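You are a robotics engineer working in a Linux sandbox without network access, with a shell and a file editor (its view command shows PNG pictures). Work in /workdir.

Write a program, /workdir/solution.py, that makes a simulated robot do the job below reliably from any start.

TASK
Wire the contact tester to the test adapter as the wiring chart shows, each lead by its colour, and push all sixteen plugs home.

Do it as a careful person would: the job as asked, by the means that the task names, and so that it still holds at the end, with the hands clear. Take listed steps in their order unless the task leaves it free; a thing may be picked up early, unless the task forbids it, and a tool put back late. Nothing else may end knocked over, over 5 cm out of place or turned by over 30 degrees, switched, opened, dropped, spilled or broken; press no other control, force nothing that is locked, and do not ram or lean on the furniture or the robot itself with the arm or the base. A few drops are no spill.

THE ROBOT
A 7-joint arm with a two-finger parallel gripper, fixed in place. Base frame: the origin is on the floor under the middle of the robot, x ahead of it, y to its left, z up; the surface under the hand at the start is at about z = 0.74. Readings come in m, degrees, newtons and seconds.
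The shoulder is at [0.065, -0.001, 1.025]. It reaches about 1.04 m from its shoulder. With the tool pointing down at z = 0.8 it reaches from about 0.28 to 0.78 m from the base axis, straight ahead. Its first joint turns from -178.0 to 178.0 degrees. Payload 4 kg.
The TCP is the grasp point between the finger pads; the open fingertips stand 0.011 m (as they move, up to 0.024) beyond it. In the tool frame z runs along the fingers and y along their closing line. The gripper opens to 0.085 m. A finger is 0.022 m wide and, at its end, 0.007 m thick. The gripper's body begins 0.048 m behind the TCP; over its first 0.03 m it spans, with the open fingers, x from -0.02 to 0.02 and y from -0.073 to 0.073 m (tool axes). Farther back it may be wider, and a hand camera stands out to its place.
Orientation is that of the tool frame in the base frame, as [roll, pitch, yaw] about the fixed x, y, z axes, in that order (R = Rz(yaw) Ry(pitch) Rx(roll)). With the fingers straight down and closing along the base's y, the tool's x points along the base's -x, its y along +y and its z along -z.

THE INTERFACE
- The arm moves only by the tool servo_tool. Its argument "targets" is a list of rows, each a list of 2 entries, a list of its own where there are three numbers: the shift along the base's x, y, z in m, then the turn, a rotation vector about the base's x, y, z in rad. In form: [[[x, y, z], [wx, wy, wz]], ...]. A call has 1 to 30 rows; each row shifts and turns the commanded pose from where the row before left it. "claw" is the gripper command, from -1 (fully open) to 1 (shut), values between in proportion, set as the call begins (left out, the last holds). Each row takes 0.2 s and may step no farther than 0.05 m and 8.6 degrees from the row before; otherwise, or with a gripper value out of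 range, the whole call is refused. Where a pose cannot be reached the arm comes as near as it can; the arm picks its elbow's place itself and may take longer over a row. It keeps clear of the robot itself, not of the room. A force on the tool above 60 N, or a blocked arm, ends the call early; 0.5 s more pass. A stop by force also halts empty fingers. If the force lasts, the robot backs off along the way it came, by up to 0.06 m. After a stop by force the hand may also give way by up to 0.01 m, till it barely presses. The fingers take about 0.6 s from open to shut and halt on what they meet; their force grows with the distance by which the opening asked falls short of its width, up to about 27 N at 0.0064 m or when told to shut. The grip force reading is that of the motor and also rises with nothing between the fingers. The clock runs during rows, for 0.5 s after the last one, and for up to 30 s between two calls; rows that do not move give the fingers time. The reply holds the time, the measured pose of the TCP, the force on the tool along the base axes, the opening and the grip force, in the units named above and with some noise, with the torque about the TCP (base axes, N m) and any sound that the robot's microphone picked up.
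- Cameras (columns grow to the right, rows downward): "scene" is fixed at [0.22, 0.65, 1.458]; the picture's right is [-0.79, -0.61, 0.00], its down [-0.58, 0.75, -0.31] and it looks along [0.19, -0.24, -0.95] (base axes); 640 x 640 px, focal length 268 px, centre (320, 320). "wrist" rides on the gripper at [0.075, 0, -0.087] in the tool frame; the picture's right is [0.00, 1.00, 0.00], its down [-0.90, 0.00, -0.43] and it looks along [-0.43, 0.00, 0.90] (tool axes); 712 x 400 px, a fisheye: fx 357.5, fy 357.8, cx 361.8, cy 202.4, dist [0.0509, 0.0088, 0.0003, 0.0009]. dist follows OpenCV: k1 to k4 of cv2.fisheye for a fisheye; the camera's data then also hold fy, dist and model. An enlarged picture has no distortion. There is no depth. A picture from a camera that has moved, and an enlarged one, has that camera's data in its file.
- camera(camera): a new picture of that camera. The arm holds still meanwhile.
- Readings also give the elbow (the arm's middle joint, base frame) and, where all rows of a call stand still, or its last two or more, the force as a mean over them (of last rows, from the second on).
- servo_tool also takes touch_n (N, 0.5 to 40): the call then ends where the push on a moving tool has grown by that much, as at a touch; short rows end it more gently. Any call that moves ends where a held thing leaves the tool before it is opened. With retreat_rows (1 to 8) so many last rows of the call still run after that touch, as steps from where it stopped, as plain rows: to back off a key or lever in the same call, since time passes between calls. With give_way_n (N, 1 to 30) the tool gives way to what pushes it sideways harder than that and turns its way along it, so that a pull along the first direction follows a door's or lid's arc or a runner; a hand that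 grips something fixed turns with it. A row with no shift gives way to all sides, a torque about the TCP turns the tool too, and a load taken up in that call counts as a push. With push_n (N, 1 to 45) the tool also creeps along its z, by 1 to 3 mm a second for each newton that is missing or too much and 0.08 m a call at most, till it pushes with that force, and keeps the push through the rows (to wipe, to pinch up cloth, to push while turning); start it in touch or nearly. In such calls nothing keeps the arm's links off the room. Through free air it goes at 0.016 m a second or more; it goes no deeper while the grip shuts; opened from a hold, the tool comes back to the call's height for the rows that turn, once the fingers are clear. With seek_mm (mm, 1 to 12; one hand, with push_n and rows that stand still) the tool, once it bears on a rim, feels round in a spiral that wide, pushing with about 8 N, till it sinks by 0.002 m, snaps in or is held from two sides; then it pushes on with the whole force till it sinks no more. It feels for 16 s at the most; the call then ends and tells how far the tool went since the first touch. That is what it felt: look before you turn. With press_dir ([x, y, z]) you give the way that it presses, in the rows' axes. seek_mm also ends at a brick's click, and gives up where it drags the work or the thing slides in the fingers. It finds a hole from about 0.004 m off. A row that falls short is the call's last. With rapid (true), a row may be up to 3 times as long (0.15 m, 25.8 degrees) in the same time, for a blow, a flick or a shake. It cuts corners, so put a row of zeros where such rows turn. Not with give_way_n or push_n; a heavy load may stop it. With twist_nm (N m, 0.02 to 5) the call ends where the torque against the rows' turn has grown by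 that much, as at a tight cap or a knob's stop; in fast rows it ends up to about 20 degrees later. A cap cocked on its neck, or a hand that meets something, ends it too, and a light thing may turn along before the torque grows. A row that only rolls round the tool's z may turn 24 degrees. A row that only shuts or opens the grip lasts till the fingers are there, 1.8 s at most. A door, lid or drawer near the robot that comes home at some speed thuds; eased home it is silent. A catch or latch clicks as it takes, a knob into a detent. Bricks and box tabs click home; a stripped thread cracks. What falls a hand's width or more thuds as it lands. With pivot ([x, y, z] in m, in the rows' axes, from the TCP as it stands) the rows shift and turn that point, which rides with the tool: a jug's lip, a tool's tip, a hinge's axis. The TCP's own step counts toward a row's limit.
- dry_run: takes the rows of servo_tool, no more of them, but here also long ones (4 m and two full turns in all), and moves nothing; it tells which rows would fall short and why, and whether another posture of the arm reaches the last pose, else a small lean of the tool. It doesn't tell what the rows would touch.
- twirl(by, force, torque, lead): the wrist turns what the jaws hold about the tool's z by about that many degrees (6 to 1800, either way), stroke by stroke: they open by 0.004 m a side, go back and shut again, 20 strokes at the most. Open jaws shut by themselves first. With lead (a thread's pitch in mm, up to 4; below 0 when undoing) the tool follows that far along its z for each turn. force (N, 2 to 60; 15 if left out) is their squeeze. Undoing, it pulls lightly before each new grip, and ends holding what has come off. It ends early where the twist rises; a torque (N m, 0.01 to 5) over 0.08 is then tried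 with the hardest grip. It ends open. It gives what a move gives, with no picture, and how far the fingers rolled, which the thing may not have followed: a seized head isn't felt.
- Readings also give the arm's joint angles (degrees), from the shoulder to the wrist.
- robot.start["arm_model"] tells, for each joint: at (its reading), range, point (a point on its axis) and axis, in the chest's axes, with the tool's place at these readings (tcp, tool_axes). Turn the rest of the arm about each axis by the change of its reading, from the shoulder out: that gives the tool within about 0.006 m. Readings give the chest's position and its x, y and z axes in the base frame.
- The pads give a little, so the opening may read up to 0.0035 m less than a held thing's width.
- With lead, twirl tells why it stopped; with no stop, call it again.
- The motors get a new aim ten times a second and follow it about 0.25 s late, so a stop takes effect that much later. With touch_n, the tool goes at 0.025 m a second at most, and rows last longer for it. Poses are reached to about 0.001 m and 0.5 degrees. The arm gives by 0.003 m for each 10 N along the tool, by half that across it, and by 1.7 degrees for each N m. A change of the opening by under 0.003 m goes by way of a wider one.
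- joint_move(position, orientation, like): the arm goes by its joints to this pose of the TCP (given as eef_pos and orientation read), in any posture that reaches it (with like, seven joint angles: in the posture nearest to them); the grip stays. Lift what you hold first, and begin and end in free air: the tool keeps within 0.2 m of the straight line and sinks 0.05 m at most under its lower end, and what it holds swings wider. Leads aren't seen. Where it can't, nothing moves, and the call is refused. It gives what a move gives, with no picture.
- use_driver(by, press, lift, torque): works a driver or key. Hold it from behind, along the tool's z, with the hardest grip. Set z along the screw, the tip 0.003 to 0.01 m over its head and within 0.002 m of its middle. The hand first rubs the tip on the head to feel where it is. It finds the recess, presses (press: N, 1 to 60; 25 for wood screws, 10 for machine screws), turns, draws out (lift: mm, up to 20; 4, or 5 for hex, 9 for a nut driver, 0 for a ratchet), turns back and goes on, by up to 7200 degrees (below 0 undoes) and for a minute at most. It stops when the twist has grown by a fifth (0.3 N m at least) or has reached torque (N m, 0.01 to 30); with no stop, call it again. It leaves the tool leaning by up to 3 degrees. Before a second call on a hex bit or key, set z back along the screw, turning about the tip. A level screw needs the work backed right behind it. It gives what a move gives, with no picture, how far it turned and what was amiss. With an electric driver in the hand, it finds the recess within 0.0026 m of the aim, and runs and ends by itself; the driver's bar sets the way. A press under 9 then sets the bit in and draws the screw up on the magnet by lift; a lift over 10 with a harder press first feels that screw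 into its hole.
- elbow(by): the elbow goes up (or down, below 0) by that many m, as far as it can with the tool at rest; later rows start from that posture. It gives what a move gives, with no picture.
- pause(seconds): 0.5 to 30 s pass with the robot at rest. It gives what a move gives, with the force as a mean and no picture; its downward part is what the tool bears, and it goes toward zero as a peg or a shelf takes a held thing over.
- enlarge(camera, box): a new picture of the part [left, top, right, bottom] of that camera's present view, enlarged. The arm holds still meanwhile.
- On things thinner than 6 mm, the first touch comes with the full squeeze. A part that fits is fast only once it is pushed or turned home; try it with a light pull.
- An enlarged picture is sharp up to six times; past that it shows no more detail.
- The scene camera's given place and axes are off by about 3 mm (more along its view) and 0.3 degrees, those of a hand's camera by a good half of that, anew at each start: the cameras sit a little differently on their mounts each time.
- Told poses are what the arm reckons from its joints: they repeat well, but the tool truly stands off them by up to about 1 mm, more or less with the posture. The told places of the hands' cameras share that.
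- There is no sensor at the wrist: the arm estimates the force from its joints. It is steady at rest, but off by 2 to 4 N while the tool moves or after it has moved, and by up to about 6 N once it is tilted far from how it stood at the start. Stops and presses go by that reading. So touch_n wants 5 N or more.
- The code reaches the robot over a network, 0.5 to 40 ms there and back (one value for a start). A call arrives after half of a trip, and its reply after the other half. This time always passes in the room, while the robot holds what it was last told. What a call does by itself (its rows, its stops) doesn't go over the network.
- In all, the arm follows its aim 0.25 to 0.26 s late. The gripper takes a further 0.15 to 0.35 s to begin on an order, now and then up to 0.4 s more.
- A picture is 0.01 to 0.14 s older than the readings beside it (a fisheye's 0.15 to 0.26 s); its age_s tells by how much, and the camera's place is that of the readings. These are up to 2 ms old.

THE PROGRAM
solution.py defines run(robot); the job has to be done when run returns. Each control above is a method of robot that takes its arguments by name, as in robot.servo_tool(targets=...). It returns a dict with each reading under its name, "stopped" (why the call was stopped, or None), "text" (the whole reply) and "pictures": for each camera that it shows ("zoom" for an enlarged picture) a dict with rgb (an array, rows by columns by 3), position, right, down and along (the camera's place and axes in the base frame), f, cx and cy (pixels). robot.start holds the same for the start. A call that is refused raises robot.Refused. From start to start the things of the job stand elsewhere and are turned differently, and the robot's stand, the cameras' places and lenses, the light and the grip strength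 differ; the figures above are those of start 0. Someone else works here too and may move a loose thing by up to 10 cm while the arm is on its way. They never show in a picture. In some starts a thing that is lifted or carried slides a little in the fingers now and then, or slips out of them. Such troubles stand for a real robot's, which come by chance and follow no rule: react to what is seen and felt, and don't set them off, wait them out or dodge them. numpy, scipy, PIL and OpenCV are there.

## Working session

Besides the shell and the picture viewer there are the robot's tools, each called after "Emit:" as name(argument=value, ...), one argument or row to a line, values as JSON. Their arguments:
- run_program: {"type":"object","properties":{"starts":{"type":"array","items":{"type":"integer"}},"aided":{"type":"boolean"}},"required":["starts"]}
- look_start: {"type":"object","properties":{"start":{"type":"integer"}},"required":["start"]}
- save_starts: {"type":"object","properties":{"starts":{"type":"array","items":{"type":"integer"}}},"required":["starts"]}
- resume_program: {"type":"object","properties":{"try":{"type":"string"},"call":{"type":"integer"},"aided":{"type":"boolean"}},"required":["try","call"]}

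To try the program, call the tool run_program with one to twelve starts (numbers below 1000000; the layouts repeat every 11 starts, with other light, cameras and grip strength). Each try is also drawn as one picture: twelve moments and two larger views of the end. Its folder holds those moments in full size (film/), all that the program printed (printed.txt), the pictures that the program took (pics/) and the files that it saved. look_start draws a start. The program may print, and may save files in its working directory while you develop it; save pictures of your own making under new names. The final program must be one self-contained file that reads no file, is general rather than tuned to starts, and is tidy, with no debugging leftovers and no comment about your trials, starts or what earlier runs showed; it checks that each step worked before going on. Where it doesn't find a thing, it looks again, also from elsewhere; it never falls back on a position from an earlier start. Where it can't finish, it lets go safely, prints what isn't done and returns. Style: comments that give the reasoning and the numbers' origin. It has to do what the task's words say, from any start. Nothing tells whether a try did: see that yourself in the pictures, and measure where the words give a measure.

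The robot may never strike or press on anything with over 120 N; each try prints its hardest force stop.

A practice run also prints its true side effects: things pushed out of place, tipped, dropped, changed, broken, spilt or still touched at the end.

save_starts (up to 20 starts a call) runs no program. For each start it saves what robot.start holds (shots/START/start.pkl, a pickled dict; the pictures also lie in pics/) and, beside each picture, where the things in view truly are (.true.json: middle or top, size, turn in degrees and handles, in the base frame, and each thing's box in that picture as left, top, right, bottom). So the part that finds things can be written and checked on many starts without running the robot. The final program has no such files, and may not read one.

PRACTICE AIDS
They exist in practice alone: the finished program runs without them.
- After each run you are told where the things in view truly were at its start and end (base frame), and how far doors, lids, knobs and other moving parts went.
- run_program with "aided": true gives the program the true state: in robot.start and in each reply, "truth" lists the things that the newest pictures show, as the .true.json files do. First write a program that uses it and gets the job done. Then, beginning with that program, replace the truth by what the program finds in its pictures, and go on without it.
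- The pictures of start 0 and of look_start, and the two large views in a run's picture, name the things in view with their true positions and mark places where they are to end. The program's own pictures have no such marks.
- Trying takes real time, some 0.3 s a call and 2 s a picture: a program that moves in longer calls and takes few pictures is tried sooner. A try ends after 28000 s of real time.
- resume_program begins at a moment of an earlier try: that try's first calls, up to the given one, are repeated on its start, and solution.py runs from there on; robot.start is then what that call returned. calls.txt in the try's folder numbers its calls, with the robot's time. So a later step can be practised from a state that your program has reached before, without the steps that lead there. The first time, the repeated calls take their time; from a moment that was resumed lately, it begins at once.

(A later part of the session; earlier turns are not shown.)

```bash
cd /workdir; sed -n 1,300p src/50_work.py
```

```text
# ---------------------------------------------------------------------------
# Handling plugs
# ---------------------------------------------------------------------------
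# A plug lies level but goes in upright, so it is swivelled in the fingers till it points nearly
# along them. At this pitch the camera still sees the pin, and stays above the plugged wires.
WORK_PITCH = 12.0
LIGHT_GRIP = 0.011      # an opening 2 mm under a plug's width squeezes it with about 8 N
FLOOR_Z = PANEL_Z - 0.0006      # the rings stand a little proud of what the pin feels
PICK_OPENING = 0.022    # 4.5 mm of play beside a plug, and room to its twin
OVER_WIRES = 0.135      # plugged wires arch up to about 0.12 above the mat
LEAD_REACH = 0.30       # between the plugs' tails; the wire is 0.40 long
LEAD_HANG = 0.43        # from a held plug's tail down to the other one's tip
SIDES = np.array([(-0.13, -0.01, 0), (0.45, -0.01, 0)])     # the open mat beside the boxes
SNAG_N = 8              # above the force reading's own error, below the 11 N that pull a plug out
Grasp = collections.namedtuple("Grasp", "cost p R opening")
STANDING_HOLD = Plug(np.array([-0.002, 0, 0.020]), pitched(WORK_PITCH))     # for drawing one out


def side_of(place):
    return SIDES[int(place[0] > PANEL_MIDDLE[0])]


def in_the_open(plug):
    """Does it lie on the mat beside the boxes?"""
    return 0 < plug.centre[2] < 0.045 and not TESTER[0] < plug.centre[0] < ADAPTER[3]


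def grip_point(pitch):
    """The tool-frame place of the middle of a plug's body, held with its axis `pitch` degrees
    from the tool's z toward x. The pads' leading corner reaches 4.5 mm past the axis, which is
    2 mm short of the mat, and their tips stay behind the body's front."""
    c, s = np.cos(np.radians(pitch)), np.sin(np.radians(pitch))
    x = -0.0085 * c * np.sign(s)
    z = fingertip(2 * BODY_SIDE) - (0.0045 - (0.011 - abs(x)) * abs(c)) / abs(s)
    return np.stack([x + 0.001 * s * c, 0 * x, z + 0.001 * c * c], axis=-1)


class Worker:
    def __init__(self, arm):
        self.arm = arm
        self.plugged = {}       # socket name: colour
        self.misses = []        # grasps that didn't work
        self.held = None        # the plug in the fingers, in the tool frame

    def standing(self):
        """Points on the plugs that stand in their sockets."""
        shape = np.column_stack(grid([-0.006, 0.006], [-0.006, 0.006], [0.015, 0.03, 0.045]))
        return np.vstack([np.zeros((0, 3))] + [SOCKETS[name] + shape for name in self.plugged])

    def arches(self):
        """Points where the wires of the standing plugs may arch."""
        shape = np.column_stack(grid([-0.024, 0, 0.024], [-0.024, 0, 0.024], [0.05, 0.07]))
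        return np.vstack([np.zeros((0, 3))] + [SOCKETS[name] + shape for name in self.plugged])

    # ----- getting about -----

    def route(self, p, R, height=OVER_WIRES, point=None):
        """Stations to a tool pose: up, across with `point` (the fingertips if None) at that
        height or more, and down. If the straight way isn't free, it bends toward the robot."""
        arm = self.arm
        point = fingertip(0) * UP if point is None else point
        ends = [(q + UP * max(0, height - (q + Q @ point)[2]), Q) for q, Q in (arm.aim, (p, R))]
        across = arm.path(ends[1:], point, start=ends[0])
        options = []
        for inward, up in itertools.product((0, 0.04, 0.08, 0.13, -0.05, -0.1), (0, 0.05)):
            vias = [(q + up * UP + inward * unit((arm.shoulder - q) * [1, 1, 0]), Q)
                    for q, Q in (across[len(across) // 4], across[len(across) * 3 // 4])]
            stations = [ends[0]] + (vias if inward or up else []) + [ends[1]]
            ps, Rs = map(np.array, zip(*arm.path(stations[1:], point, start=ends[0])))
            room = min(arm.ease(ps, Rs).min() + 0.1, (clearance(ps, Rs, arm.opening).min() - 0.005) / 0.01,
                       1 - 2 * crowding(ps, Rs, hand_boxes(arm.opening), self.arches()).max() ** 0.5)
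            options.append((room, stations))
            if room > 0:
                break
        room, stations = max(options, key=lambda option: option[0])
        if room < 0: log("ROUTE tight", room)  #D
        return stations + [(p, R)]

    def go(self, p, R, height=OVER_WIRES, point=None, **options):
        point = fingertip(0) * UP if point is None else point
        self.arm.travel(self.route(p, R, height, point), point, **options)

    def roll_to(self, p, R):
        """How far joint 7 has to turn to reach these poses."""
        return abs(self.arm.posture(p, R)[1][6] - self.arm.posture(*self.arm.aim)[1][6])

    def survey(self, target, sight=-UP, distance=0.37, wide=EY):
        """Two views of a place, 9 cm apart, as nearly as the arm can along `sight` and with
        the picture's width along `wide`."""
        arm = self.arm
        heading, dip = grid(np.arange(-60, 250, 10.0), np.arange(15, 101, 5.0))
        R = tool_axes(heading, dip)
        p = arm.viewpoint(target, distance, R, above=11)[0]
        looking = unit(target - p - R @ arm.mount[0])
        # Shifted both across and along the picture, so that edges of any direction give depth.
        shift = 0.04 * R[..., 1] + 0.02 * level(heading)
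        ease = np.minimum(arm.ease(p - shift, R), arm.ease(p + shift, R))
        room = np.minimum(clearance(p - shift, R, FULL_OPENING), clearance(p + shift, R, FULL_OPENING))
        cost = (np.degrees(np.arccos(looking @ unit(sight))) / 10 + self.roll_to(p, R) / 90 - ease
                + 2 * norm(np.cross(R[..., 1], wide))
                + 100 * ((ease < 0.1) | (room < 0.02) | (p[:, 2] < OVER_WIRES + 0.01)))
        i = cost.argmin()
        log("survey", target, heading[i], dip[i], cost[i])  #D
        views = []
        for place in sorted([p[i] - shift[i], p[i] + shift[i]], key=lambda q: norm(q - arm.aim[0])):
            self.go(place, R[i], opening=FULL_OPENING)
            views.append(arm.look(target))
        return views

    # ----- picking up -----

    def plan_grasp(self, plug, clutter):
        """The best tool pose for a plug. Square grips with the pin toward the camera are preferred;
        failing that any will do, even askew (the closing pads turn the plug) or leaning sideways."""
        arm = self.arm
        steep = abs(plug.axis[2]) > 0.7
        pitch, skew, lean, lift = grid(
            [30, 45, 55, 65, 75, 90, 100, -55, -65, -75, -90, -100],
            [0, -15, 15, -28, 28, -40, 40],
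            np.arange(-180, 180, 20) if steep else [0, -10, 10, -20, 20, -30, 30], [0, 0.002, 0.004])
        down = turn(np.radians(lean)[:, None] * plug.axis) @ unit(
            np.cross(np.cross(UP + 1e-3 * EX, plug.axis), plug.axis))
        ahead = turn(np.radians(skew)[:, None] * down) @ plug.axis
        a = np.radians(abs(pitch))[:, None]
        z = ahead * np.cos(a) + down * np.sin(a)
        x = (ahead * np.sin(a) - down * np.cos(a)) * np.sign(pitch)[:, None]
        R = np.stack([x, np.cross(z, x), z], axis=-1)
        p = plug.centre - lift[:, None] * down - np.einsum("nij,nj->ni", R, grip_point(pitch))
        opening = PICK_OPENING + 0.00035 * abs(skew)
        ease = arm.ease(p, R)
        cost = (abs(abs(pitch) - 60) / 20 + 4 * (pitch < 0) + (skew / 16) ** 2
                + lift / 0.0012 + 3 * (1 - ease) + (0 if steep else abs(lean) / 6))
        cost += 2 * (abs(pitch) > 90)
        for miss in self.misses:
            cost += 3 * (norm(p - miss.p) < 0.02) * (1 + (norm(turn_of(R @ miss.R.T)) < 0.3))
        ok = np.nonzero((ease > 0.05) & (z[:, 2] < -0.3))[0]
        wires, plugs = (points[norm(points - plug.centre) < 0.15] for points in clutter.around(plug))
        for width in np.unique(opening[ok]):
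            i = ok[opening[ok] == width]
            for rise in (0, 0.03, 0.06):
                cost[i] += 100 * (clearance(p[i] + rise * UP, R[i], width) < 0.0005)
                i = i[cost[i] < 100]
            boxes = hand_boxes(width)
            between = (-0.011, -width / 2 - 0.007, -0.014, 0.011, width / 2 + 0.007, 0.023)
            cost[i] += np.minimum(crowding(p[i], R[i], boxes, plugs), 20) * 0.7
            cost[i] += np.minimum(crowding(p[i], R[i], between, wires), 6) * 0.7
            cost[i] += 100 * crowding(p[i], R[i], boxes, self.standing())
            cost[i] += 2 * np.sqrt(crowding(p[i], R[i], boxes, self.arches()))
        if not len(ok) or cost[ok].min() >= 100:
            return None
        i = ok[cost[ok].argmin()]
        log("  grasp", plug, "pitch", pitch[i], "skew", skew[i], "lean", lean[i], "lift", lift[i], "ease", ease[i], "cost", cost[i])  #D
        return Grasp(cost[i], p[i], R[i], opening[i])

    def pick(self, colour, plug, grasp, clutter, views):
        """Takes a plug that the survey found, after a last look from just above it."""
        arm = self.arm
        self.go(grasp.p + 0.055 * UP, grasp.R, opening=0.05)
        close = arm.look(plug.centre, 260)
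        plug = refine_plug(plug_scorer(views + [close], colour), plug)
        still = plug_scorer([close], colour)(plug.centre[None], plug.axis[None], 1)[0]
        log("  close", plug, still)  #D
        if still < 0.3 or plug.score < 0.35:
            raise Trouble("the plug is no longer where it was seen")
        grasp = self.plan_grasp(plug, clutter)
        if grasp is None:
            raise Trouble("the fingers can't get at the plug")
        self.misses.append(grasp)       # till it has worked
        arm.grip(grasp.opening)
        self.go(grasp.p + 0.018 * UP, grasp.R, height=plug.centre[2] + 0.03)
        if arm.move(grasp.p, grasp.R, step=0.004, touch_n=6):
            short = (arm.pose[0] - grasp.p)[2]
            log("  touched", short)  #D
            if short > 0.005:
                raise Trouble("something lies under the fingers")
            arm.move(arm.pose[0] + 0.001 * UP)
        elif arm.pose[0][2] > grasp.p[2] + 0.001:
            arm.move(arm.aim[0] + grasp.p - arm.pose[0])
        arm.grip(0)
        log("  gripped", arm.opening, arm.pose[0] - grasp.p, arm.force, arm.joints, arm.reply["finger_force"])  #D
        self.expect_plug()
        self.held = plug.gripped(*arm.pose)
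        if not in_the_open(plug) and self.snags([(arm.aim[0] + 0.14 * UP, arm.aim[1])]):
            arm.move(grasp.p + 0.01 * UP, step=0.008, touch_n=6)
            self.held = None
            raise Trouble("a wire is caught in the grip")

    def snags(self, stations):
        """Draws the held plug through stations, feeling for a wire that holds it back."""
        return bool(self.arm.follow(self.arm.path(stations, step=0.015), touch_n=SNAG_N)
                    and self.arm.reply["stopped"])

    def roll_clear(self, plug):
        """Rolls a plug that lies along a wall out onto the mat under the shut fingertips, since a
        finger needs 3 cm beside it. Each stroke turns it onto its next flat. Returns whether it did."""
        arm, across = self.arm, unit(np.cross(UP, plug.axis))
        top = np.append(plug.centre[:2], 2 * BODY_SIDE)
        before, room, after = room_at(top + 0.032 * UP + np.array([[-0.002], [0], [0.002]]) * across)
        if plug.centre[2] > 0.025 or not 0.004 < room < 0.038 or abs(after - before) < 0.002:
            return False
        across *= np.sign(after - before)
        if room_at(top + 0.032 * UP + 0.03 * across) < 0.025:      # it lies in a slot
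            return False
        flip, skew, tilt, lean, lead = grid([0, 180], [0, -15, 15, -30, 30], [0, -8, 8, -16, 16],
                                            np.arange(-40, 41, 10), np.arange(-0.002, 0.0081, 0.002))
        R = turn(np.radians(lean)[:, None] * across) @ tool_axes(heading_of(across) + flip + skew, 90.0 + tilt)
        # The lower edge of the two 7 mm thick fingertips goes on the plug's middle.
        edge = fingertip(0) * UP - np.clip(0.05 * R[:, 2, 1:2], -0.007, 0.007) * EY
        p = top + lead[:, None] * across - np.einsum("nij,nj->ni", R, edge)
        cost = (abs(skew) / 15 + abs(tilt) / 6 + abs(lean) / 20 + np.exp(lead / 0.003)
                + 100 * (np.minimum(arm.ease(p, R), arm.ease(p + 0.05 * across, R)) < 0.05)
                + 100 * (np.minimum(clearance(p, R, 0), clearance(p + 0.04 * UP, R, 0)) < 0.0015)
                + 100 * crowding(p, R, hand_boxes(0), self.standing()))
        i = cost.argmin()
        log("ROLL", room, "skew", skew[i], "tilt", tilt[i], "lean", lean[i], "lead", lead[i], cost[i])  #D
        if cost[i] >= 100:
            return False
        self.go(p[i] + 0.025 * UP, R[i], opening=0)
        for start in p[i] + np.arange(0, 0.04 - room, 2 * BODY_SIDE)[:, None] * across:
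            arm.move(np.append(start[:2], arm.aim[0][2]), step=0.01)
            if not arm.move(start - 0.005 * UP, step=0.003, touch_n=5):
                break
            low = arm.pose[0] - 0.0012 * UP     # presses with about 4 N
            log("  stroke", (arm.pose[0] - start) * 1000)  #D
            end = low + 0.026 * across
            arm.follow(arm.path([(q, R[i]) for q in (low, end, end + 0.015 * UP)], step=0.003))
        self.let_go(0)
        return True

    def expect_plug(self):
        if not 0.012 < self.arm.opening < 0.019:    # across the flats up to across the edges
            self.held = None
            raise Trouble("the fingers don't hold the plug's body")

    def check_held(self, play=1.0, size=220):
        """Corrects the held plug's pose by a picture, if that shows it clearly enough."""
        self.expect_plug()
        p, R = self.arm.pose
        view = self.arm.look(p + R @ self.held.at(0.012), size)
        held = measure_held(view, self.held, play)
        if held.score < 0.62:       # wrong poses reach about 0.5
            other = search_held(view)
            held = other if other.score > held.score + 0.03 else held
        log("  held", (held.centre * 1000).round(1), round(pitch_of(held), 1), round(held.score, 2), "moved", ((held.at(PIN_END) - self.held.at(PIN_END)) * 1000).round(1), round(pitch_of(held) - pitch_of(self.held), 1), self.arm.opening, "guess", *self.held.centre, pitch_of(self.held))  #D
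        if held.score > 0.45:
            self.held = held
        return view

    def swivel(self, anchor):
        """Turns the plug in the fingers to the working pitch, by easing its tip against the side
        wall of a box (they are screwed down): the nearer one, if a lead with its other plug in
        socket `anchor` reaches there. A hard grip would stick and jump."""
        arm, held = self.arm, self.held
        walls = [(x, into) for x, into in [(TESTER[0], EX), (ADAPTER[3], -EX)]
                 if anchor is None or abs(x - SOCKETS[anchor][0]) < LEAD_REACH - 0.06]
        x, into = min(walls, key=lambda wall: abs(wall[0] - arm.pose[0][0]))
        facing = 1 if pitch_of(held) > WORK_PITCH else -1      # is the camera toward the wall?
        # The plug turns about a point some 4 mm behind the middle of what the pads cover.
        pivot = held.at(-0.004)
        pitch = np.linspace(pitch_of(held), WORK_PITCH, 11)
        # Its slope from upright: over 70 degrees it would slide, under 18 its body would touch.
        slope = np.linspace(np.interp(facing * pitch[0], (18, 55, 75, 90), (18, 55, 55, 70)), 18, 11)
        R = tool_axes(heading_of(facing * into) + 0 * pitch, 90 + pitch - facing * slope)
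        tips = pivot + (PIN_END + 0.004) * pitched(pitch)
        # The arm gives 1 mm for each newton. Without that allowance the tip slides up the wall.
        give = np.interp(np.arange(11), (0, 2, 5, 10), (0.003, 0.006, 0.005, 0.0015))[:, None] * into
        p = np.array([x, 0, 0.030]) + give - np.einsum("nij,nj->ni", R, tips)

        def cost(y):
            q = p + y * EY
            ease, boxes = arm.ease(q, R).min(), hand_boxes(arm.opening)
            return (abs(y - arm.pose[0][1]) / 0.06 + 2 * (1 - ease) + 100 * (ease < 0)
                    + 100 * (clearance(q - 0.004 * into, R, arm.opening).min() < 0)
                    + 10 * crowding(q, R, boxes, self.standing()).max()
                    + np.sqrt(crowding(q, R, boxes, self.arches()).max()))

        y = min(np.arange(-0.11, 0.075, 0.011), key=cost)
        log("  swivel", y, cost(y), pitch[0])  #D
        p += y * EY
        near = (x * EX - self.pin_tip()) @ into > 0 and abs(y - self.pin_tip()[1]) < 0.12
        if anchor and (self.pin_tip() - x * EX) @ into > 0.05:
            self.arc(np.array([x, y, OVER_WIRES]) - 0.06 * into, R[0], anchor)
        self.go(p[0] - 0.016 * into, R[0], 0.065 if near else OVER_WIRES, tips[0], step=0.03)
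        self.expect_plug()
        arm.grip(LIGHT_GRIP)
        arm.follow(arm.path([(p[0], R[0])], step=0.005) + list(zip(p[1:], R[1:])), rest=1)
        q, Q = arm.pose
        gap = (x * EX - q - Q @ pivot) @ into - 0.001
        axis = into * gap - UP * np.sqrt(max((PIN_END + 0.004) ** 2 - gap ** 2, 0))
        axis = unit(axis @ Q * [1, 0, 1])
        self.held = Plug(pivot + 0.004 * axis, axis)
        log("  swivelled", (q - p[-1]) * 1000, arm.force, pitch_of(self.held), arm.opening)  #D
        arm.grip(0)
        arm.travel([(p[-1] - 0.016 * into, R[-1]), (p[-1] - 0.03 * into + 0.025 * UP, R[-1])], step=0.015)
        self.check_held(1.2)

    def straight(self):
        """Does the held plug point along the fingers, and stand far enough out of them?"""
        return -6 < pitch_of(self.held) < 27 and self.held.centre[2] > 0.012
```

```bash
cd /workdir; sed -n 300,570p src/50_work.py
```

```text
    def straighten(self, anchor):
        for _ in range(3):
            self.swivel(anchor)
            if self.straight():
                return
        raise Trouble("the plug doesn't swivel")

    def haul(self, twin, side):
        """Lifts the whole lead by the held plug, straight up over the place of its twin, and lays
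        that on the open mat with the pin pointing away from the robot. Gives up at a snag."""
        arm, tail = self.arm, self.held.at(TAIL_END)
        inward = np.sign(PANEL_MIDDLE[0] - side[0]) * EX
        spot = side - 0.03 * inward + 0.03 * EY
        over = np.array([twin[0], np.clip(twin[1], -0.14, 0.12), 0])    # away from edge and chart
        top = LEAD_HANG + (OVER_WIRES if (twin - side) @ inward > 0.1 else 0.02)
        places = np.array([over + 0.28 * UP, over + top * UP, spot + top * UP,
                           spot + (LEAD_HANG - 0.01) * UP,
                           spot + 0.06 * inward - 0.10 * EY + (LEAD_HANG - 0.10) * UP,
                           spot + 0.13 * inward - 0.11 * EY + 0.24 * UP])
        R = tool_axes(*grid(np.arange(0, 181, 15.0), np.arange(20, 91, 10.0)))
        ease = np.min([arm.ease(place - R @ tail, R) for place in places], axis=0)
        # High up, a hand that points across the arm drives the elbow down.
        askew = np.max([abs(arm.posture(place - R @ tail, R)[1][4]) for place in places], axis=0)
        R = R[np.argmax(3 * np.minimum(ease, 0.7) - askew / 30 - 0.5 * norm(turn_of(R @ arm.aim[1].T)))]
        log("  haul", over, top, ease.max(), R[:, 2])  #D
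        p, Q = arm.aim
        if self.snags([(p + UP * max(0, 0.22 - p[2]), Q)]):
            log("SNAG first")  #D
            return arm.move(p, step=0.015)
        self.go(places[0] - R @ tail, R, 0.2, tail, step=0.03)
        if self.snags([(places[1] - R @ tail, R)]):
            log("SNAG second", arm.pose[0], arm.force)  #D
            return arm.move(places[0] - R @ tail, step=0.015)
        arm.travel([(places[2] - R @ tail, R)], step=0.015, rest=6)     # the twin stops swinging
        arm.look(spot + 0.1 * UP)  #D
        arm.travel([(place - R @ tail, R) for place in places[3:]], step=0.015)

    def put_down(self, spot):
        """Lowers the held plug till it touches the mat."""
        arm, tip = self.arm, self.held.at(PIN_END)
        heading, dip = grid(np.arange(-180, 180, 15.0), [45.0, 60, 75, 90])
        R = tool_axes(heading, dip)
        lowest = np.minimum((R @ tip)[:, 2], (R @ (fingertip(0) * UP - 0.011 * EX))[:, 2])
        p = spot - (R @ tip) * [1, 1, 0] + (0.004 - lowest[:, None]) * UP
        cost = (dip / 20 + self.roll_to(p, R) / 45 + 100 * (arm.ease(p, R) < 0.1)
                + 100 * (clearance(p, R, PICK_OPENING) < 0.001))
        i = cost.argmin()
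        self.go(p[i] + 0.02 * UP, R[i], point=tip, step=0.03)
        arm.move(p[i], step=0.004, touch_n=6)

    def let_go(self, opening=PICK_OPENING):
        """Opens the fingers and draws them straight up out of the wires."""
        arm, self.held = self.arm, None
        if abs(arm.opening - opening) > 0.002:
            arm.grip(opening)
        p, R = arm.aim
        p = p - 0.02 * R[:, 2]
        arm.follow(arm.path([(p, R), (p + UP * max(0, OVER_WIRES + 0.035 - p[2]), R)], step=0.015))

    # ----- plugging in -----

    def plan_stance(self, name, held, entry=0.0):
        """Tool axes with a held plug upright over a socket, and room for the hand `entry` farther
        ahead too. Little roll keeps the wire from winding round the fingers; the camera should
        look past the standing plugs."""
        arm = self.arm
        heading = np.arange(-180, 180, 5.0)
        R = tool_axes(heading, np.full_like(heading, 90 + pitch_of(held)))
        p = SOCKETS[name] - R @ held.at(BODY_HALF)
        ahead = p + entry * level(heading)
        ease = np.minimum(arm.ease(p, R), arm.ease(ahead + 0.11 * UP, R))
        boxes, standing = hand_boxes(PICK_OPENING), self.standing()
        standing = standing[norm((standing - SOCKETS[name])[:, :2]) > 0.01]
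        cost = (3 * (1 - ease) + (self.roll_to(p, R) / 60) ** 2 + 100 * (ease < 0)
                + 100 * (clearance(ahead + 0.015 * UP, R, PICK_OPENING) < 0.005)
                + 5 * np.maximum(crowding(p, R, boxes, standing), crowding(ahead, R, boxes, standing))
                + 0.3 * np.sqrt(crowding(p, R, boxes, standing + 0.03 * UP))
                + 0.3 * np.sqrt(crowding(p, R, (0.01, -0.018, -0.06, 0.06, 0.018, 0.06), standing)))
        i = cost.argmin()
        log("  stance", name, heading[i], ease[i], cost[i])  #D
        return R[i]

    def arc(self, goal, R, anchor):
        """Brings the pin to a place over the wires in a high arc round the lead's other plug, so
        that no slack trails through the standing plugs."""
        arm, tip = self.arm, self.held.at(PIN_END)
        places = np.linspace(self.pin_tip(), goal, 7)[:-1]
        away = norm((places - SOCKETS[anchor])[:, :2])
        # With both plugs upright, their tips are as far apart as their tails.
        places[:, 2] = PANEL_Z - PIN_LENGTH + np.sqrt(np.maximum(LEAD_REACH ** 2 - away ** 2, 0.1 ** 2))
        places[0, 2] = OVER_WIRES
        stations = [(places[0] - arm.aim[1] @ tip, arm.aim[1])]
        for place in places[1:]:
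            while place[2] > OVER_WIRES and arm.ease(place - R @ tip, R) < 0.1:
                place[2] -= 0.01
            stations.append((place - R @ tip, R))
        arm.travel(stations + [(goal - R @ tip, R)], tip, step=0.03)

    def carry(self, name, anchor):
        """Brings the pin over a socket."""
        R, tip = self.plan_stance(name, self.held), self.held.at(PIN_END)
        goal = SOCKETS[name] + (OVER_WIRES - PANEL_Z) * UP
        if anchor:
            self.arc(goal, R, anchor)
        else:
            self.go(goal - R @ tip, R, point=tip, step=0.03)
        self.expect_plug()

    def pin_tip(self):
        p, R = self.arm.pose
        return p + R @ self.held.at(PIN_END)

    def heading(self):
        return heading_of(self.arm.aim[1][:, 0])

    def upright(self, spot, held=None):
        """The tool pose, at its present heading, with the plug upright and its tip at a spot."""
        held = held or self.held
        R = tool_axes(self.heading(), 90 + pitch_of(held))
        return spot - R @ held.at(PIN_END), R

    def peck(self, spot):
        """Lowers the pin on a spot till it meets something; returns the height of its tip."""
        arm = self.arm
        p, R = self.upright(spot + 0.008 * UP)
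        if self.pin_tip()[2] < PANEL_Z + 0.003:
            arm.move(np.append(arm.aim[0][:2], p[2]), step=0.008)
        arm.move(p, R, step=0.006)
        # Friction in the joints leaves the arm a millimetre or two off, so it corrects on the way.
        for _ in range(2):
            arm.move(arm.aim[0] - 0.7 * (self.pin_tip() - spot) * [1, 1, 0] - 0.002 * UP)
        error = (self.pin_tip() - spot) * [1, 1, 0]
        arm.move(arm.aim[0] - 0.7 * error - 0.014 * UP, step=0.0025, touch_n=8)
        log("  peck", (error * 1000).round(1), ((self.pin_tip() - spot) * 1000).round(1), arm.force.round(1), bool(arm.reply["stopped"]))  #D
        return self.pin_tip()[2]

    def find_hole(self, name, rake):
        """Gets the pin a few millimetres into a socket, after raking wires away by `rake` (if None,
        only where one is seen). Returns the socket's place as seen from here, or None."""
        arm, socket = self.arm, SOCKETS[name]
        arm.move(*self.upright(socket + 0.016 * UP), step=0.015, rest=2)
        view = self.check_held(0.6, 270)
        if not self.straight():
            return None
        px = find_ring(view, socket, 0.004)
        if px is not None:
            socket = view.at_height(px, PANEL_Z)
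        log("  ring", None if px is None else ((socket - SOCKETS[name]) * 1000).round(1))  #D
        ahead, aside = level(self.heading()), level(self.heading() + 90)
        # A touch beside the hole tells how far the tip really is from the camera.
        floor = self.peck(socket + 0.006 * aside)
        if not arm.reply["stopped"]:
            return None
        sight = unit(self.held.at(PIN_END) - arm.mount[0])
        if abs(floor - PANEL_Z - 0.003) > 0.001:        # else it may stand on a wire
            shift = sight * (FLOOR_Z - floor) / (arm.pose[1] @ sight)[2]
            self.held = Plug(self.held.centre + shift, self.held.axis)
        if rake or (rake is None and wire_across(view, socket)):
            self.rake(socket, rake or 0.02)
        for a, b in [(0, 0), (1, 0), (-1, 0), (0, 1), (0, -1), (2, 0), (-2, 0)]:
            if self.peck(socket + 0.0025 * (a * ahead + b * aside)) < PANEL_Z - 0.004:
                return socket
        return None

    def rake(self, socket, reach):
        """Pushes wires away from a socket with the pin, so that the plug won't pinch them."""
        arm = self.arm
        arm.move(np.append(arm.aim[0][:2], self.upright(socket + 0.006 * UP)[0][2]), step=0.006)
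        places = [socket + 0.006 * UP, socket + 0.0015 * UP]
        for way in (reach * EY, -reach * EY, 0.014 * EX, -0.014 * EX):    # the neighbours are near in x
            places += [socket + 0.005 * unit(way) + 0.0008 * UP, socket + way + 0.0008 * UP, places[1]]
        arm.follow(arm.path([self.upright(place) for place in places], step=0.008))
        log("  rake", reach)  #D

    def push(self):
        """Pushes the held plug the rest of the way. Returns whether it was heard to snap."""
        arm = self.arm
        # It takes about 17 N, for which the arm gives 5 to 10 mm.
        rest = PIN_LENGTH - (PANEL_Z - self.pin_tip()[2])
        arm.move(arm.pose[0] - (rest + 0.013) * UP, step=0.003, touch_n=24)
        log("  push", ((self.pin_tip()[2] - PANEL_Z) * 1000).round(1), arm.force.round(1), arm.heard, bool(arm.reply["stopped"]), arm.opening, arm.reply["finger_force"])  #D
        snapped = "snap" in arm.heard
        arm.unload()
        return snapped

    def press(self, name, socket):
        """Presses on the shoulders of a standing plug, where the fingers can't slide. Starts and
        ends with open fingers round the plug."""
        arm = self.arm
        home = socket + (2 * BODY_HALF + fingertip(0.009)) * UP
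        arm.move(home + 0.016 * UP, tool_axes(self.heading(), 90.0), step=0.01)
        arm.grip(0.009)     # the tail's root is that thick
        arm.move(home - 0.018 * UP, step=0.003, touch_n=30)
        log("  press", ((arm.pose[0] - home) * 1000).round(1), arm.force.round(1), arm.heard, bool(arm.reply["stopped"]), arm.opening)  #D
        if arm.pose[0][2] < home[2] - 0.004:
            del self.plugged[name]
            raise Trouble(f"no plug stands in socket {name}")
        arm.move(arm.pose[0] + 0.003 * UP)
        arm.grip(PICK_OPENING)
        arm.move(*self.upright(socket - PIN_LENGTH * UP, STANDING_HOLD), step=0.008)

    def stands_proud(self, socket):
        """Does a picture from between the open fingers show a gap under the plug?"""
        profile, _ = seat_profile(self.arm.look(socket + BODY_HALF * UP, 220), socket, 0.0015)
        log("  seat", GAPS[profile.argmax()] * 1000, profile.max(), profile[GAPS < HOME_GAP].max(), _, seat_profile.last * 1000)  #D
        return profile.max() > max(0.4, profile[GAPS < HOME_GAP].max() + 0.02)

    def insert(self, colour, name, anchor, rake=None):
        """Brings the held plug to a socket and pushes it home. It snaps even with a wire pinched
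        under it, so a picture decides; then it is drawn out again and the wire raked away."""
        for attempt in range(5):
            self.expect_plug()
            if not self.straight():
                self.straighten(anchor)
            if norm((self.pin_tip() - SOCKETS[name]) * [1, 1, 0.3]) > 0.02:
                self.carry(name, anchor)
            socket = self.find_hole(name, rake)
            if socket is None:
                rake = 0    # raking may be what shifted the plug in the fingers
                continue
            snapped = self.push()
            self.arm.grip(PICK_OPENING)
            self.plugged[name], self.held = colour, None
            if not snapped or self.stands_proud(socket):
                self.press(name, socket)
                if attempt < 4 and self.stands_proud(socket):
                    self.unplug(name)
                    rake = 0.025 + 0.004 * attempt
                    continue
            self.let_go()
            self.arm.look(SOCKETS[name], 300)  #D
            log("RESULT", colour, name, "home")  #D
            return
        raise Trouble("the pin didn't find its socket")

    def straddle(self, name):
        """Puts the open fingers round a standing plug. They go down shut beside it and open only
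        there, so that no wire that arches over the plug gets between them."""
        arm, entry = self.arm, 0.021    # half a finger's and half a plug's width, with some play
        R = self.plan_stance(name, STANDING_HOLD, entry)
        p = SOCKETS[name] - R @ STANDING_HOLD.at(BODY_HALF)
        beside = p + entry * unit(R[:, 0] * [1, 1, 0])
        self.go(beside + 0.08 * UP, R, opening=0)
        arm.move(beside + 0.004 * UP, step=0.008, touch_n=SNAG_N)
        arm.grip(PICK_OPENING)
        arm.move(p, step=0.005, touch_n=SNAG_N)
        log("  straddle", (arm.pose[0] - p) * 1000)  #D
        if norm(arm.pose[0] - p) > 0.006:
            raise Trouble(f"the fingers can't get at socket {name}")

    def unplug(self, name):
        """Draws out the standing plug that is between the open fingers."""
        arm = self.arm
        arm.grip(0)
        log("  unplug", arm.opening)  #D
        if arm.opening < 0.012:
            del self.plugged[name]
        self.expect_plug()
        del self.plugged[name]
        self.held = Plug(SOCKETS[name] + BODY_HALF * UP, -UP).gripped(*arm.pose)
        arm.move(arm.aim[0] + 0.03 * UP, step=0.004)
        log("  unplugged", arm.heard, arm.force, arm.opening)  #D
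```

```bash
cd /workdir; cat src/60_job.py src/90_dev.py
```

```text
# ---------------------------------------------------------------------------
# The job
# ---------------------------------------------------------------------------
Choice = collections.namedtuple("Choice", "cost plug grasp clutter views")


class Job:
    def __init__(self, robot):
        self.robot = robot
        self.mishaps = Trouble, robot.Refused
        self.arm = Arm(robot)
        self.worker = Worker(self.arm)
        self.chart = {}         # colour: its two sockets
        self.sides = {}         # colour: the side on which the lead was last seen
        self.doubtful = []      # sockets whose plugs the last inspection didn't see home

    def find_bench(self):
        scene, start = self.robot.start["pictures"]["scene"], self.arm.pose_base
        for _ in range(3):
            try:
                return calibrate(self.arm, scene)
            except self.mishaps:
                # Back out of the scene camera's way, for a new picture.
                self.arm.travel([self.arm.to_bench(*start)])
                scene = self.robot.camera(camera="scene")["pictures"]["scene"]
        raise Trouble("the tester and the adapter weren't found")

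    def study_chart(self):
        """Reads the chart from one place after another, till two readings agree."""
        middle, readings = CHART_CORNER + CHART_WIDTH / 2 * EX + 0.15 * CHART_UP, []
        for sight, distance in [((0, 1, -0.9), 0.45), ((0, 1, -1.4), 0.42), ((0.3, 1, -0.7), 0.5)]:
            for view in self.worker.survey(middle, sight, distance, EX):
                with contextlib.suppress(Trouble):
                    readings.append(read_chart(view))
                    if readings.count(readings[-1]) == 2:
                        return readings[-1]
        raise Trouble("the chart can't be read")

    def prepare(self):
        self.find_bench()
        self.chart = self.study_chart()
        log(self.chart)  #D
        surveys = [self.worker.survey(side) for side in SIDES]
        for colour in self.chart:
            found = [find_plugs(views, colour)[:2] for views in surveys]
            self.sides[colour] = SIDES[np.argmax([sum(plug.score ** 4 for plug in plugs) for plugs in found])]

    # ----- one lead -----

    def search(self, colour):
        """Looks in one place after another; yields the loose plugs of a colour where it sees any."""
        side = self.sides[colour]
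        outward = np.sign(side[0] - PANEL_MIDDLE[0]) * EX
        places = [(side, -UP), (PANEL_MIDDLE + 0.1 * outward, -UP), (PANEL_MIDDLE - 0.1 * outward, -UP),
                  (side - 0.12 * EY, (0, 0.5, -1)), (side + 0.12 * (outward + EY), -UP),
                  (SIDES.sum(axis=0) - side, -UP)]
        for place, sight in places:
            views = self.worker.survey(place, sight)
            # Plugs in plain sight score over 0.7, look-alikes up to about 0.62.
            plugs = [plug for plug in find_plugs(views, colour) if plug.score > 0.64 and all(
                norm(plug.centre - SOCKETS[name] - 0.02 * UP) > 0.015 for name in self.worker.plugged)]
            log(colour, "x", plugs)  #D
            if plugs:
                yield plugs, views

    def choose(self, colour, anchor):
        """The best Choice of a plug to take (or None), and all plugs seen on the way."""
        seen, choices = [], []
        for plugs, views in self.search(colour):
            plugs, clutter = plugs[:1 if anchor else 2], Clutter(views)
            seen += plugs
            for plug in plugs:
                grasp = self.worker.plan_grasp(plug, clutter)
                if grasp:
                    # The plug that is left behind swings away from the one taken, so the one nearer
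                    # to the chart or to the bench's edge goes first.
                    outer = np.sign(plug.centre[1] - np.mean([other.centre[1] for other in plugs]))
                    bonus = outer * np.interp(plug.centre[1], (-0.15, -0.08, 0.02, 0.12), (-2, 0, 0, 2.5))
                    cost = grasp.cost - bonus + 20 * (not in_the_open(plug))
                    choices.append(Choice(cost, plug, grasp, clutter, views))
            if any(choice.cost < 20 for choice in choices) or (anchor and plugs[0].score > 0.72):
                break
        return min(choices, key=lambda choice: choice.cost, default=None), sorted(seen, key=score_of)[::-1]

    def fish(self, colour, anchor, seen):
        """Fetches a plug that the fingers can't get at onto the open mat, by its twin."""
        worker = self.worker
        log("FISH", colour, anchor, seen)  #D
        self.sides[colour] = side_of(SOCKETS[anchor])
        worker.straddle(anchor)
        worker.unplug(anchor)
        worker.haul(seen[0].centre if seen else SOCKETS[anchor], self.sides[colour])
        worker.insert(colour, anchor, None)

    def advance(self, colour, may_roll):
        """One step toward having both plugs of a lead in."""
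        worker = self.worker
        free = [name for name in self.chart[colour] if name not in worker.plugged]
        anchor = next((name for name in self.chart[colour] if name not in free), None)
        choice, seen = self.choose(colour, anchor)
        # Grasps that cost over 7 are far askew or shallow, and often lose the plug.
        if may_roll and seen and (choice is None or choice.grasp.cost > 7) and worker.roll_clear(seen[0]):
            return
        if anchor and (choice is None or choice.cost + 4 * len(worker.misses) > 26):
            worker.misses.clear()
            self.fish(colour, anchor, seen)
            return
        if choice is None:
            raise Trouble(f"no {colour} plug can be taken")
        plug = choice.plug
        worker.pick(colour, plug, choice.grasp, choice.clutter, choice.views)
        self.sides[colour] = side = side_of(SOCKETS[anchor] if anchor else plug.centre)
        twins = [other for other in seen if norm(other.centre - plug.centre) > 0.012]
        if not anchor and not any(in_the_open(twin) for twin in twins):
            worker.haul((twins or [plug])[0].centre, side)
        worker.insert(colour, min(free, key=lambda name: abs(SOCKETS[name][0] - side[0])), anchor)
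        worker.misses.clear()

    def recover(self, colour):
        """Empties the hand after a mishap, putting a plug down on the mat if it can."""
        worker = self.worker
        with contextlib.suppress(*self.mishaps):
            if worker.held is not None:
                worker.expect_plug()
                worker.put_down(self.sides[colour])
        worker.let_go()

    def connect(self, colour):
        self.worker.misses.clear()
        for step in range(9):
            if all(name in self.worker.plugged for name in self.chart[colour]):
                break
            try:
                self.advance(colour, may_roll=step % 4 != 3)
            except self.mishaps as mishap:
                print(f"{colour} lead: {mishap}; looking again")
                log("TROUBLE", mishap)  #D
                self.recover(colour)

    # ----- all of them -----

    def inspect(self):
        """The sockets whose plugs can't be seen home, from any of several sides."""
        doubtful, views = [], []
        for names, inward in [("12345678", EX), ("ABCDEFGH", -EX)]:
            names = [name for name in names if name in self.worker.plugged]
            for sight in (0.4 * EY + 0.8 * inward, EY - 0.2 * inward, 0.4 * EY - 0.8 * inward):
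                if not names:
                    break
                middle = np.mean([SOCKETS[name] for name in names], axis=0)
                views += self.worker.survey(middle + 0.02 * UP, sight - UP, 0.25, 0 * EX)
                gaps = {name: standing_gap(views, SOCKETS[name], self.worker.plugged[name]) for name in names}
                log("inspect", {k: g and round(g * 1000, 2) for k, g in gaps.items()})  #D
                names = [name for name, gap in gaps.items() if gap is None or gap > HOME_GAP]
            doubtful += names
        return doubtful

    def make_sure(self, name):
        """Presses a doubtful plug and looks at it closely. Returns whether that was all it needed."""
        worker, socket, colour = self.worker, SOCKETS[name], self.worker.plugged[name]
        log("INSPECT", name)  #D
        try:
            R = tool_axes(heading_of(worker.plan_stance(name, STANDING_HOLD)[:, 0]), 90.0)
            worker.go(np.append(socket[:2], OVER_WIRES + fingertip(0)), R, opening=PICK_OPENING)
            worker.press(name, socket)
            if not worker.stands_proud(socket):
                worker.let_go()
                return "pop" not in self.arm.heard
            worker.unplug(name)
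            anchor = next((other for other in self.chart[colour] if other in worker.plugged), None)
            worker.insert(colour, name, anchor, rake=0.025)
        except self.mishaps as mishap:
            print(f"{colour} lead: {mishap}; looking again")
            log("TROUBLE", mishap)  #D
            self.recover(colour)
        return False

    def wire(self):
        """Connects the leads, those with the most slack first so that it lies under the others. Work
        on one lead can pull at another, so all are inspected at the end and mended if need be."""
        def span(colour):
            return norm(np.subtract(*map(SOCKETS.get, self.chart[colour]))).round(3)

        for _ in range(4):
            for colour in sorted(self.chart, key=span):
                self.connect(colour)
            self.doubtful = list(self.worker.plugged)
            self.doubtful = [name for name in self.inspect() if not self.make_sure(name)]
            if not self.undone():
                break

    def undone(self):
        return [name for name in SOCKETS if name in self.doubtful or name not in self.worker.plugged]

    def stand_clear(self):
        with contextlib.suppress(*self.mishaps):
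            self.worker.let_go()
            self.worker.go(*self.arm.viewpoint(PANEL_MIDDLE, 0.4, tool_axes(90.0, 65.0), above=9),
                           opening=FULL_OPENING)
            self.arm.look(PANEL_MIDDLE, 300); log("panel")  #D


def run(robot):
    job = Job(robot)
    try:
        job.prepare()
        job.wire()
    except job.mishaps as mishap:
        print(f"Stopped: {mishap}")
    if job.chart:
        job.stand_clear()
    undone = job.undone()
    print(f"Not done: sockets {', '.join(undone)}" if undone else "All sixteen plugs are home.")


import time as _time, pickle as _pickle
np.set_printoptions(precision=4, suppress=True, linewidth=200, legacy="1.25")
_T0 = _time.time(); _ARM = [None]; _N = [0]; _VIEWS = []
def log(*a):
    arm = _ARM[0]
    a = [round(float(x), 4) if isinstance(x, (float, np.floating)) else x for x in a]
    with open("log.txt", "a") as f:
        print("[%d %.0f/%.0f]" % (_N[0], arm.reply.get("time_s", 0) if arm else 0, _time.time() - _T0), *a, file=f)
def dump(name, *a):
    _pickle.dump(a, open(name + ".pkl", "wb"))
class _Count:
    def __init__(s, r): s._r = r; s.start = r.start; s.Refused = r.Refused
    def __getattr__(s, k):
        def f(**kw):
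            _N[0] += 1
            r = getattr(s._r, k)(**kw)
            s.truth = r.get("truth")
            if r.get("stopped") and "as much as was asked" not in r["stopped"]: log("STOP", r["stopped"][:200])
            if "would fall short" in r: log("DRY", r["text"][:200])
            odd = [l for l in r["text"].splitlines() if l.split(":")[0] not in r and k == "servo_tool" and not l.startswith("stopped")]
            if odd: log("ODD", str(odd)[:250])
            if r.get("heard"): log("HEARD", r["heard"])
            return r
        return f
_look = Arm.look
def _look2(self, target, size=400):
    v = _look(self, target, size)
    v.n = _N[0]
    with open("views.pkl", "ab") as f:
        _pickle.dump(dict(n=_N[0], f=v.f, cx=v.centre[0], cy=v.centre[1], place=v.place, axes=v.axes, tool=v.tool, opening=v.opening, truth=self.robot.truth, origin=self.origin, frame=self.frame, sum=int(v.rgb.sum())), f)
    return v
Arm.look = _look2
_init = Arm.__init__
def _init2(self, robot):
    _init(self, _Count(robot)); _ARM[0] = self
    log("wall", _time.strftime("%H:%M:%S"))
Arm.__init__ = _init2
```

```bash
cd /workdir; cat runs/017_start6/log.txt | cut -c1-330; cat runs/017_start6/printed.txt; tail -5 runs/017_start6/calls.txt | cut -c1-300; for s in 0 1 2 3 4 5 7 8 9 10 17; do echo "== $s: SHORT $(grep -c SHORT runs/017_start$s/log.txt) RESYNC $(grep -c RESYNC runs/017_start$s/log.txt) ODD $(grep -c ODD runs/017_start$s/log.txt) STOP $(grep -c STOP runs/017_start$s/log.txt) TROUBLE $(grep -c TROUBLE runs/017_start$s/log.txt) $(tail -1 runs/017_start$s/log.txt)"; done
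```

```text
[0 0/0] wall 13:17:12
[2 6/13]    offs [-0.   0.3 -0.   0.  -0.   0. ]
[5 10/17]    offs [-2.   1.4 -0.6  0.2 -0.  -0.2 -0.2  0.   0.2]
[8 13/21]    offs [-1.9  2.6 -0.5  0.2 -0.1 -0.2  0.   0.1  0.2 -0.2 -0.  -0. ]
[8 13/22] fingers [ 0.074   0.0007 -0.087 ] [ 0.0735  0.0006 -0.0864] 0.6896
[8 13/22]    offs [-2.2  3.3 -0.6  0.2 -0.1 -0.2  0.   0.1  0.2 -0.3  0.  -0. ]
[8 13/22] calib 43 0.1551 [0.4661 0.434  0.7396] -45.2831 [ 0.0226 -0.5938  0.2851]
[8 13/22] survey [0.1605 0.1954 0.1266] 90.0 30.0 1.62
[14 25/31] chart [0.065 0.056 0.03  0.044 0.064 0.038 0.082 0.038] [0.341 0.322 0.342 0.468 0.788 0.479 0.292 0.346]
[14 25/31] chart [0.033 0.026 0.038 0.031 0.016 0.031 0.014 0.019] [0.284 0.22  0.109 0.21  0.111 0.056 0.229 0.061]
[14 25/31] chart [0.016 0.007 0.02  0.012 0.019 0.019 0.033 0.032] [0.09  0.08  0.201 0.099 0.06  0.08  0.075 0.117]
[14 25/31] chart [0.063 0.055 0.043 0.052 0.069 0.033 0.086 0.036] [0.338 0.323 0.327 0.458 0.785 0.484 0.289 0.346]
[14 25/31] chart [0.033 0.028 0.036 0.032 0.017 0.031 0.018 0.017] [0.286 0.22  0.103 0.215 0.106 0.058 0.241 0.062]
[14 25/31] chart [0.013 0.009 0.029 0.012 0.023 0.023 0.025 0.017] [0.088 0.082 0.205 0.098 0.061 0.082 0.083 0.09 ]
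[14 25/31] {'red': ('1', 'C'), 'blue': ('2', 'F'), 'yellow': ('3', 'A'), 'green': ('4', 'H'), 'white': ('5', 'B'), 'black': ('6', 'G'), 'orange': ('7', 'D'), 'purple': ('8', 'E')}
[14 25/31] survey [-0.13 -0.01  0.  ] 180.0 75.0 -0.2478
[19 32/39] survey [ 0.45 -0.01  0.  ] 30.0 75.0 1.3634
[22 39/43] RESYNC [ 0.3451 -0.009   0.2672] [ 0.3665 -0.0107  0.2675] [  43.    70.5  112.4   51.2   92.7 -105.6 -175.4]
[27 47/47] RESYNC [ 0.1624 -0.1214  0.3257] [ 0.1618 -0.1231  0.3361] [  77.1   50.5  113.5   99.5  108.9  -96.3 -103.3]
[30 51/51] panel
Stopped: the arm didn't get there (it fell short)
Not done: sockets 1, 2, 3, 4, 5, 6, 7, 8, A, B, C, D, E, F, G, H
26 43.8 s servo_tool
27 47.1 s servo_tool
28 47.9 s servo_tool
29 50.7 s elbow
30 50.7 s enlarge
== 0: SHORT 0 RESYNC 0 ODD 0 STOP 1 TROUBLE 1 [816 1218/1876] panel
== 1: SHORT 0 RESYNC 0 ODD 0 STOP 1 TROUBLE 7 [1163 1702/2556] panel
== 2: SHORT 0 RESYNC 0 ODD 0 STOP 0 TROUBLE 0 [782 1166/1830] panel
== 3: SHORT 0 RESYNC 0 ODD 0 STOP 0 TROUBLE 0 [772 1144/1727] panel
== 4: SHORT 52 RESYNC 24 ODD 0 STOP 1 TROUBLE 55 [719 1122/993] panel
== 5: SHORT 1 RESYNC 1 ODD 0 STOP 1 TROUBLE 39 [1864 2446/3091] panel
== 7: SHORT 0 RESYNC 0 ODD 0 STOP 1 TROUBLE 0 [874 1234/1919] panel
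== 8: SHORT 0 RESYNC 0 ODD 0 STOP 1 TROUBLE 0 [785 1194/1710] panel
== 9: SHORT 24 RESYNC 22 ODD 0 STOP 2 TROUBLE 32 [1681 2305/3837] panel
== 10: SHORT 2 RESYNC 15 ODD 0 STOP 15 TROUBLE 108 [3672 5197/7153] panel
== 17: SHORT 0 RESYNC 0 ODD 0 STOP 0 TROUBLE 2 [846 1308/2083] panel
```

```bash
cd /workdir; for s in 0 1 2 3 7 8 17; do echo "== $s"; grep -E "SHORT|RESYNC|ODD|STOP|TROUBLE|FISH|SNAG|INSPECT|ROLL" runs/017_start$s/log.txt | cut -c1-200 | head -20; done
```

```text
== 0
[142 203/254] ROLL 0.0136 skew 0 tilt 8 lean 10 lead 0.0 2.8333
[159 238/285] ROLL 0.0224 skew 0 tilt 0 lean 10 lead 0.0 1.5
[247 368/454] ROLL 0.0318 skew 0 tilt 0 lean 0 lead -0.002 0.5134
[334 499/643] ROLL 0.0096 skew 0 tilt 8 lean 0 lead 0.004 5.127
[348 526/664] ROLL 0.0089 skew 0 tilt 16 lean 0 lead 0.004 6.4603
[359 546/680] FISH green 4 [Plug([ -36.  -106.     6.5] h-94 up0 s0.82)]
[402 623/810] TROUBLE the fingers don't hold the plug's body
[784 1170/1731] INSPECT 4
[789 1179/1767] STOP stopped in row 11: the held thing left the tool; the commanded pose is now the measured one
[794 1188/1800] INSPECT 5
[803 1200/1830] INSPECT 7
== 1
[163 235/280] FISH yellow A []
[276 416/524] ROLL 0.0319 skew 0 tilt 0 lean 0 lead -0.002 0.5134
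[483 732/1004] TROUBLE the plug is no longer where it was seen
[514 778/1069] TROUBLE the plug is no longer where it was seen
[545 821/1123] TROUBLE the plug is no longer where it was seen
[576 867/1201] TROUBLE the plug is no longer where it was seen
[607 911/1247] TROUBLE the plug is no longer where it was seen
[639 956/1290] TROUBLE the plug is no longer where it was seen
[667 995/1329] FISH black G []
[674 1012/1351] SNAG first
[720 1066/1436] TROUBLE the plug is no longer where it was seen
[971 1431/2096] INSPECT 5
[1025 1519/2241] STOP stopped in row 1: the held thing left the tool; the commanded pose is now the measured one
[1149 1678/2537] INSPECT 5
== 2
[137 191/259] ROLL 0.0152 skew 0 tilt 16 lean 20 lead 0.004 7.4603
[148 212/279] ROLL 0.0148 skew 0 tilt 16 lean 20 lead 0.004 7.4603
[159 233/295] FISH yellow A [Plug([397.8 178.6   6.5] h71 up0 s0.92)]
[344 510/703] ROLL 0.0195 skew 0 tilt 0 lean -10 lead -0.002 1.0134
[444 665/949] ROLL 0.0242 skew 0 tilt 0 lean 10 lead -0.002 1.0134
[696 1037/1642] ROLL 0.0376 skew 0 tilt 0 lean 0 lead -0.002 0.5134
[768 1144/1796] INSPECT 5
== 3
[139 201/260] FISH yellow A [Plug([388.  111.    6.5] h73 up0 s0.94)]
[253 374/488] ROLL 0.0336 skew 0 tilt 0 lean 0 lead -0.002 0.5134
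[420 624/837] ROLL 0.0278 skew 0 tilt 0 lean 0 lead 0.0 1.0
[731 1085/1613] INSPECT 5
[741 1103/1633] INSPECT 6
[750 1115/1657] INSPECT 7
[759 1126/1688] INSPECT 8
== 7
[305 397/518] ROLL 0.0182 skew 0 tilt 0 lean -10 lead 0.0 1.5
[496 678/963] ROLL 0.0357 skew 0 tilt 0 lean 0 lead -0.002 0.5134
[842 1188/1806] INSPECT 4
[852 1205/1845] INSPECT 5
[861 1216/1866] INSPECT 8
[866 1223/1892] STOP stopped in row 1: the held thing left the tool; the commanded pose is now the measured one
== 8
[285 414/505] ROLL 0.0074 skew 0 tilt 8 lean 0 lead 0.006 8.7224
[298 440/524] ROLL 0.0085 skew 15 tilt 8 lean -10 lead 0.004 6.627
[309 461/541] FISH green 4 [Plug([ -35.9 -101.1    6.5] h-95 up0 s0.83)]
[445 670/833] FISH black G []
[707 1081/1567] STOP stopped in row 1: the held thing left the tool; the commanded pose is now the measured one
[771 1170/1683] INSPECT 5
== 17
[64 102/122] ROLL 0.0208 skew 0 tilt 0 lean 30 lead -0.002 2.0134
[72 116/134] ROLL 0.0183 skew 0 tilt 0 lean 20 lead -0.002 1.5134
[84 141/159] FISH purple E [Plug([374.5  82.9   6.5] h102 up0 s0.80)]
[124 210/288] TROUBLE something lies under the fingers
[137 232/311] TROUBLE the fingers don't hold the plug's body
[143 242/320] FISH purple E [Plug([475.1 -48.7   6.5] h35 up0 s0.92)]
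[401 625/873] ROLL 0.0124 skew 0 tilt 8 lean 0 lead 0.002 3.2811
[418 658/907] ROLL 0.0142 skew 0 tilt 8 lean 0 lead 0.0 2.3333
[430 682/930] FISH green 4 [Plug([-45.9 -87.    6.5] h-97 up0 s0.85)]
[538 850/1299] ROLL 0.0257 skew 0 tilt 0 lean 0 lead -0.002 0.5134
[831 1282/2051] INSPECT 5
```

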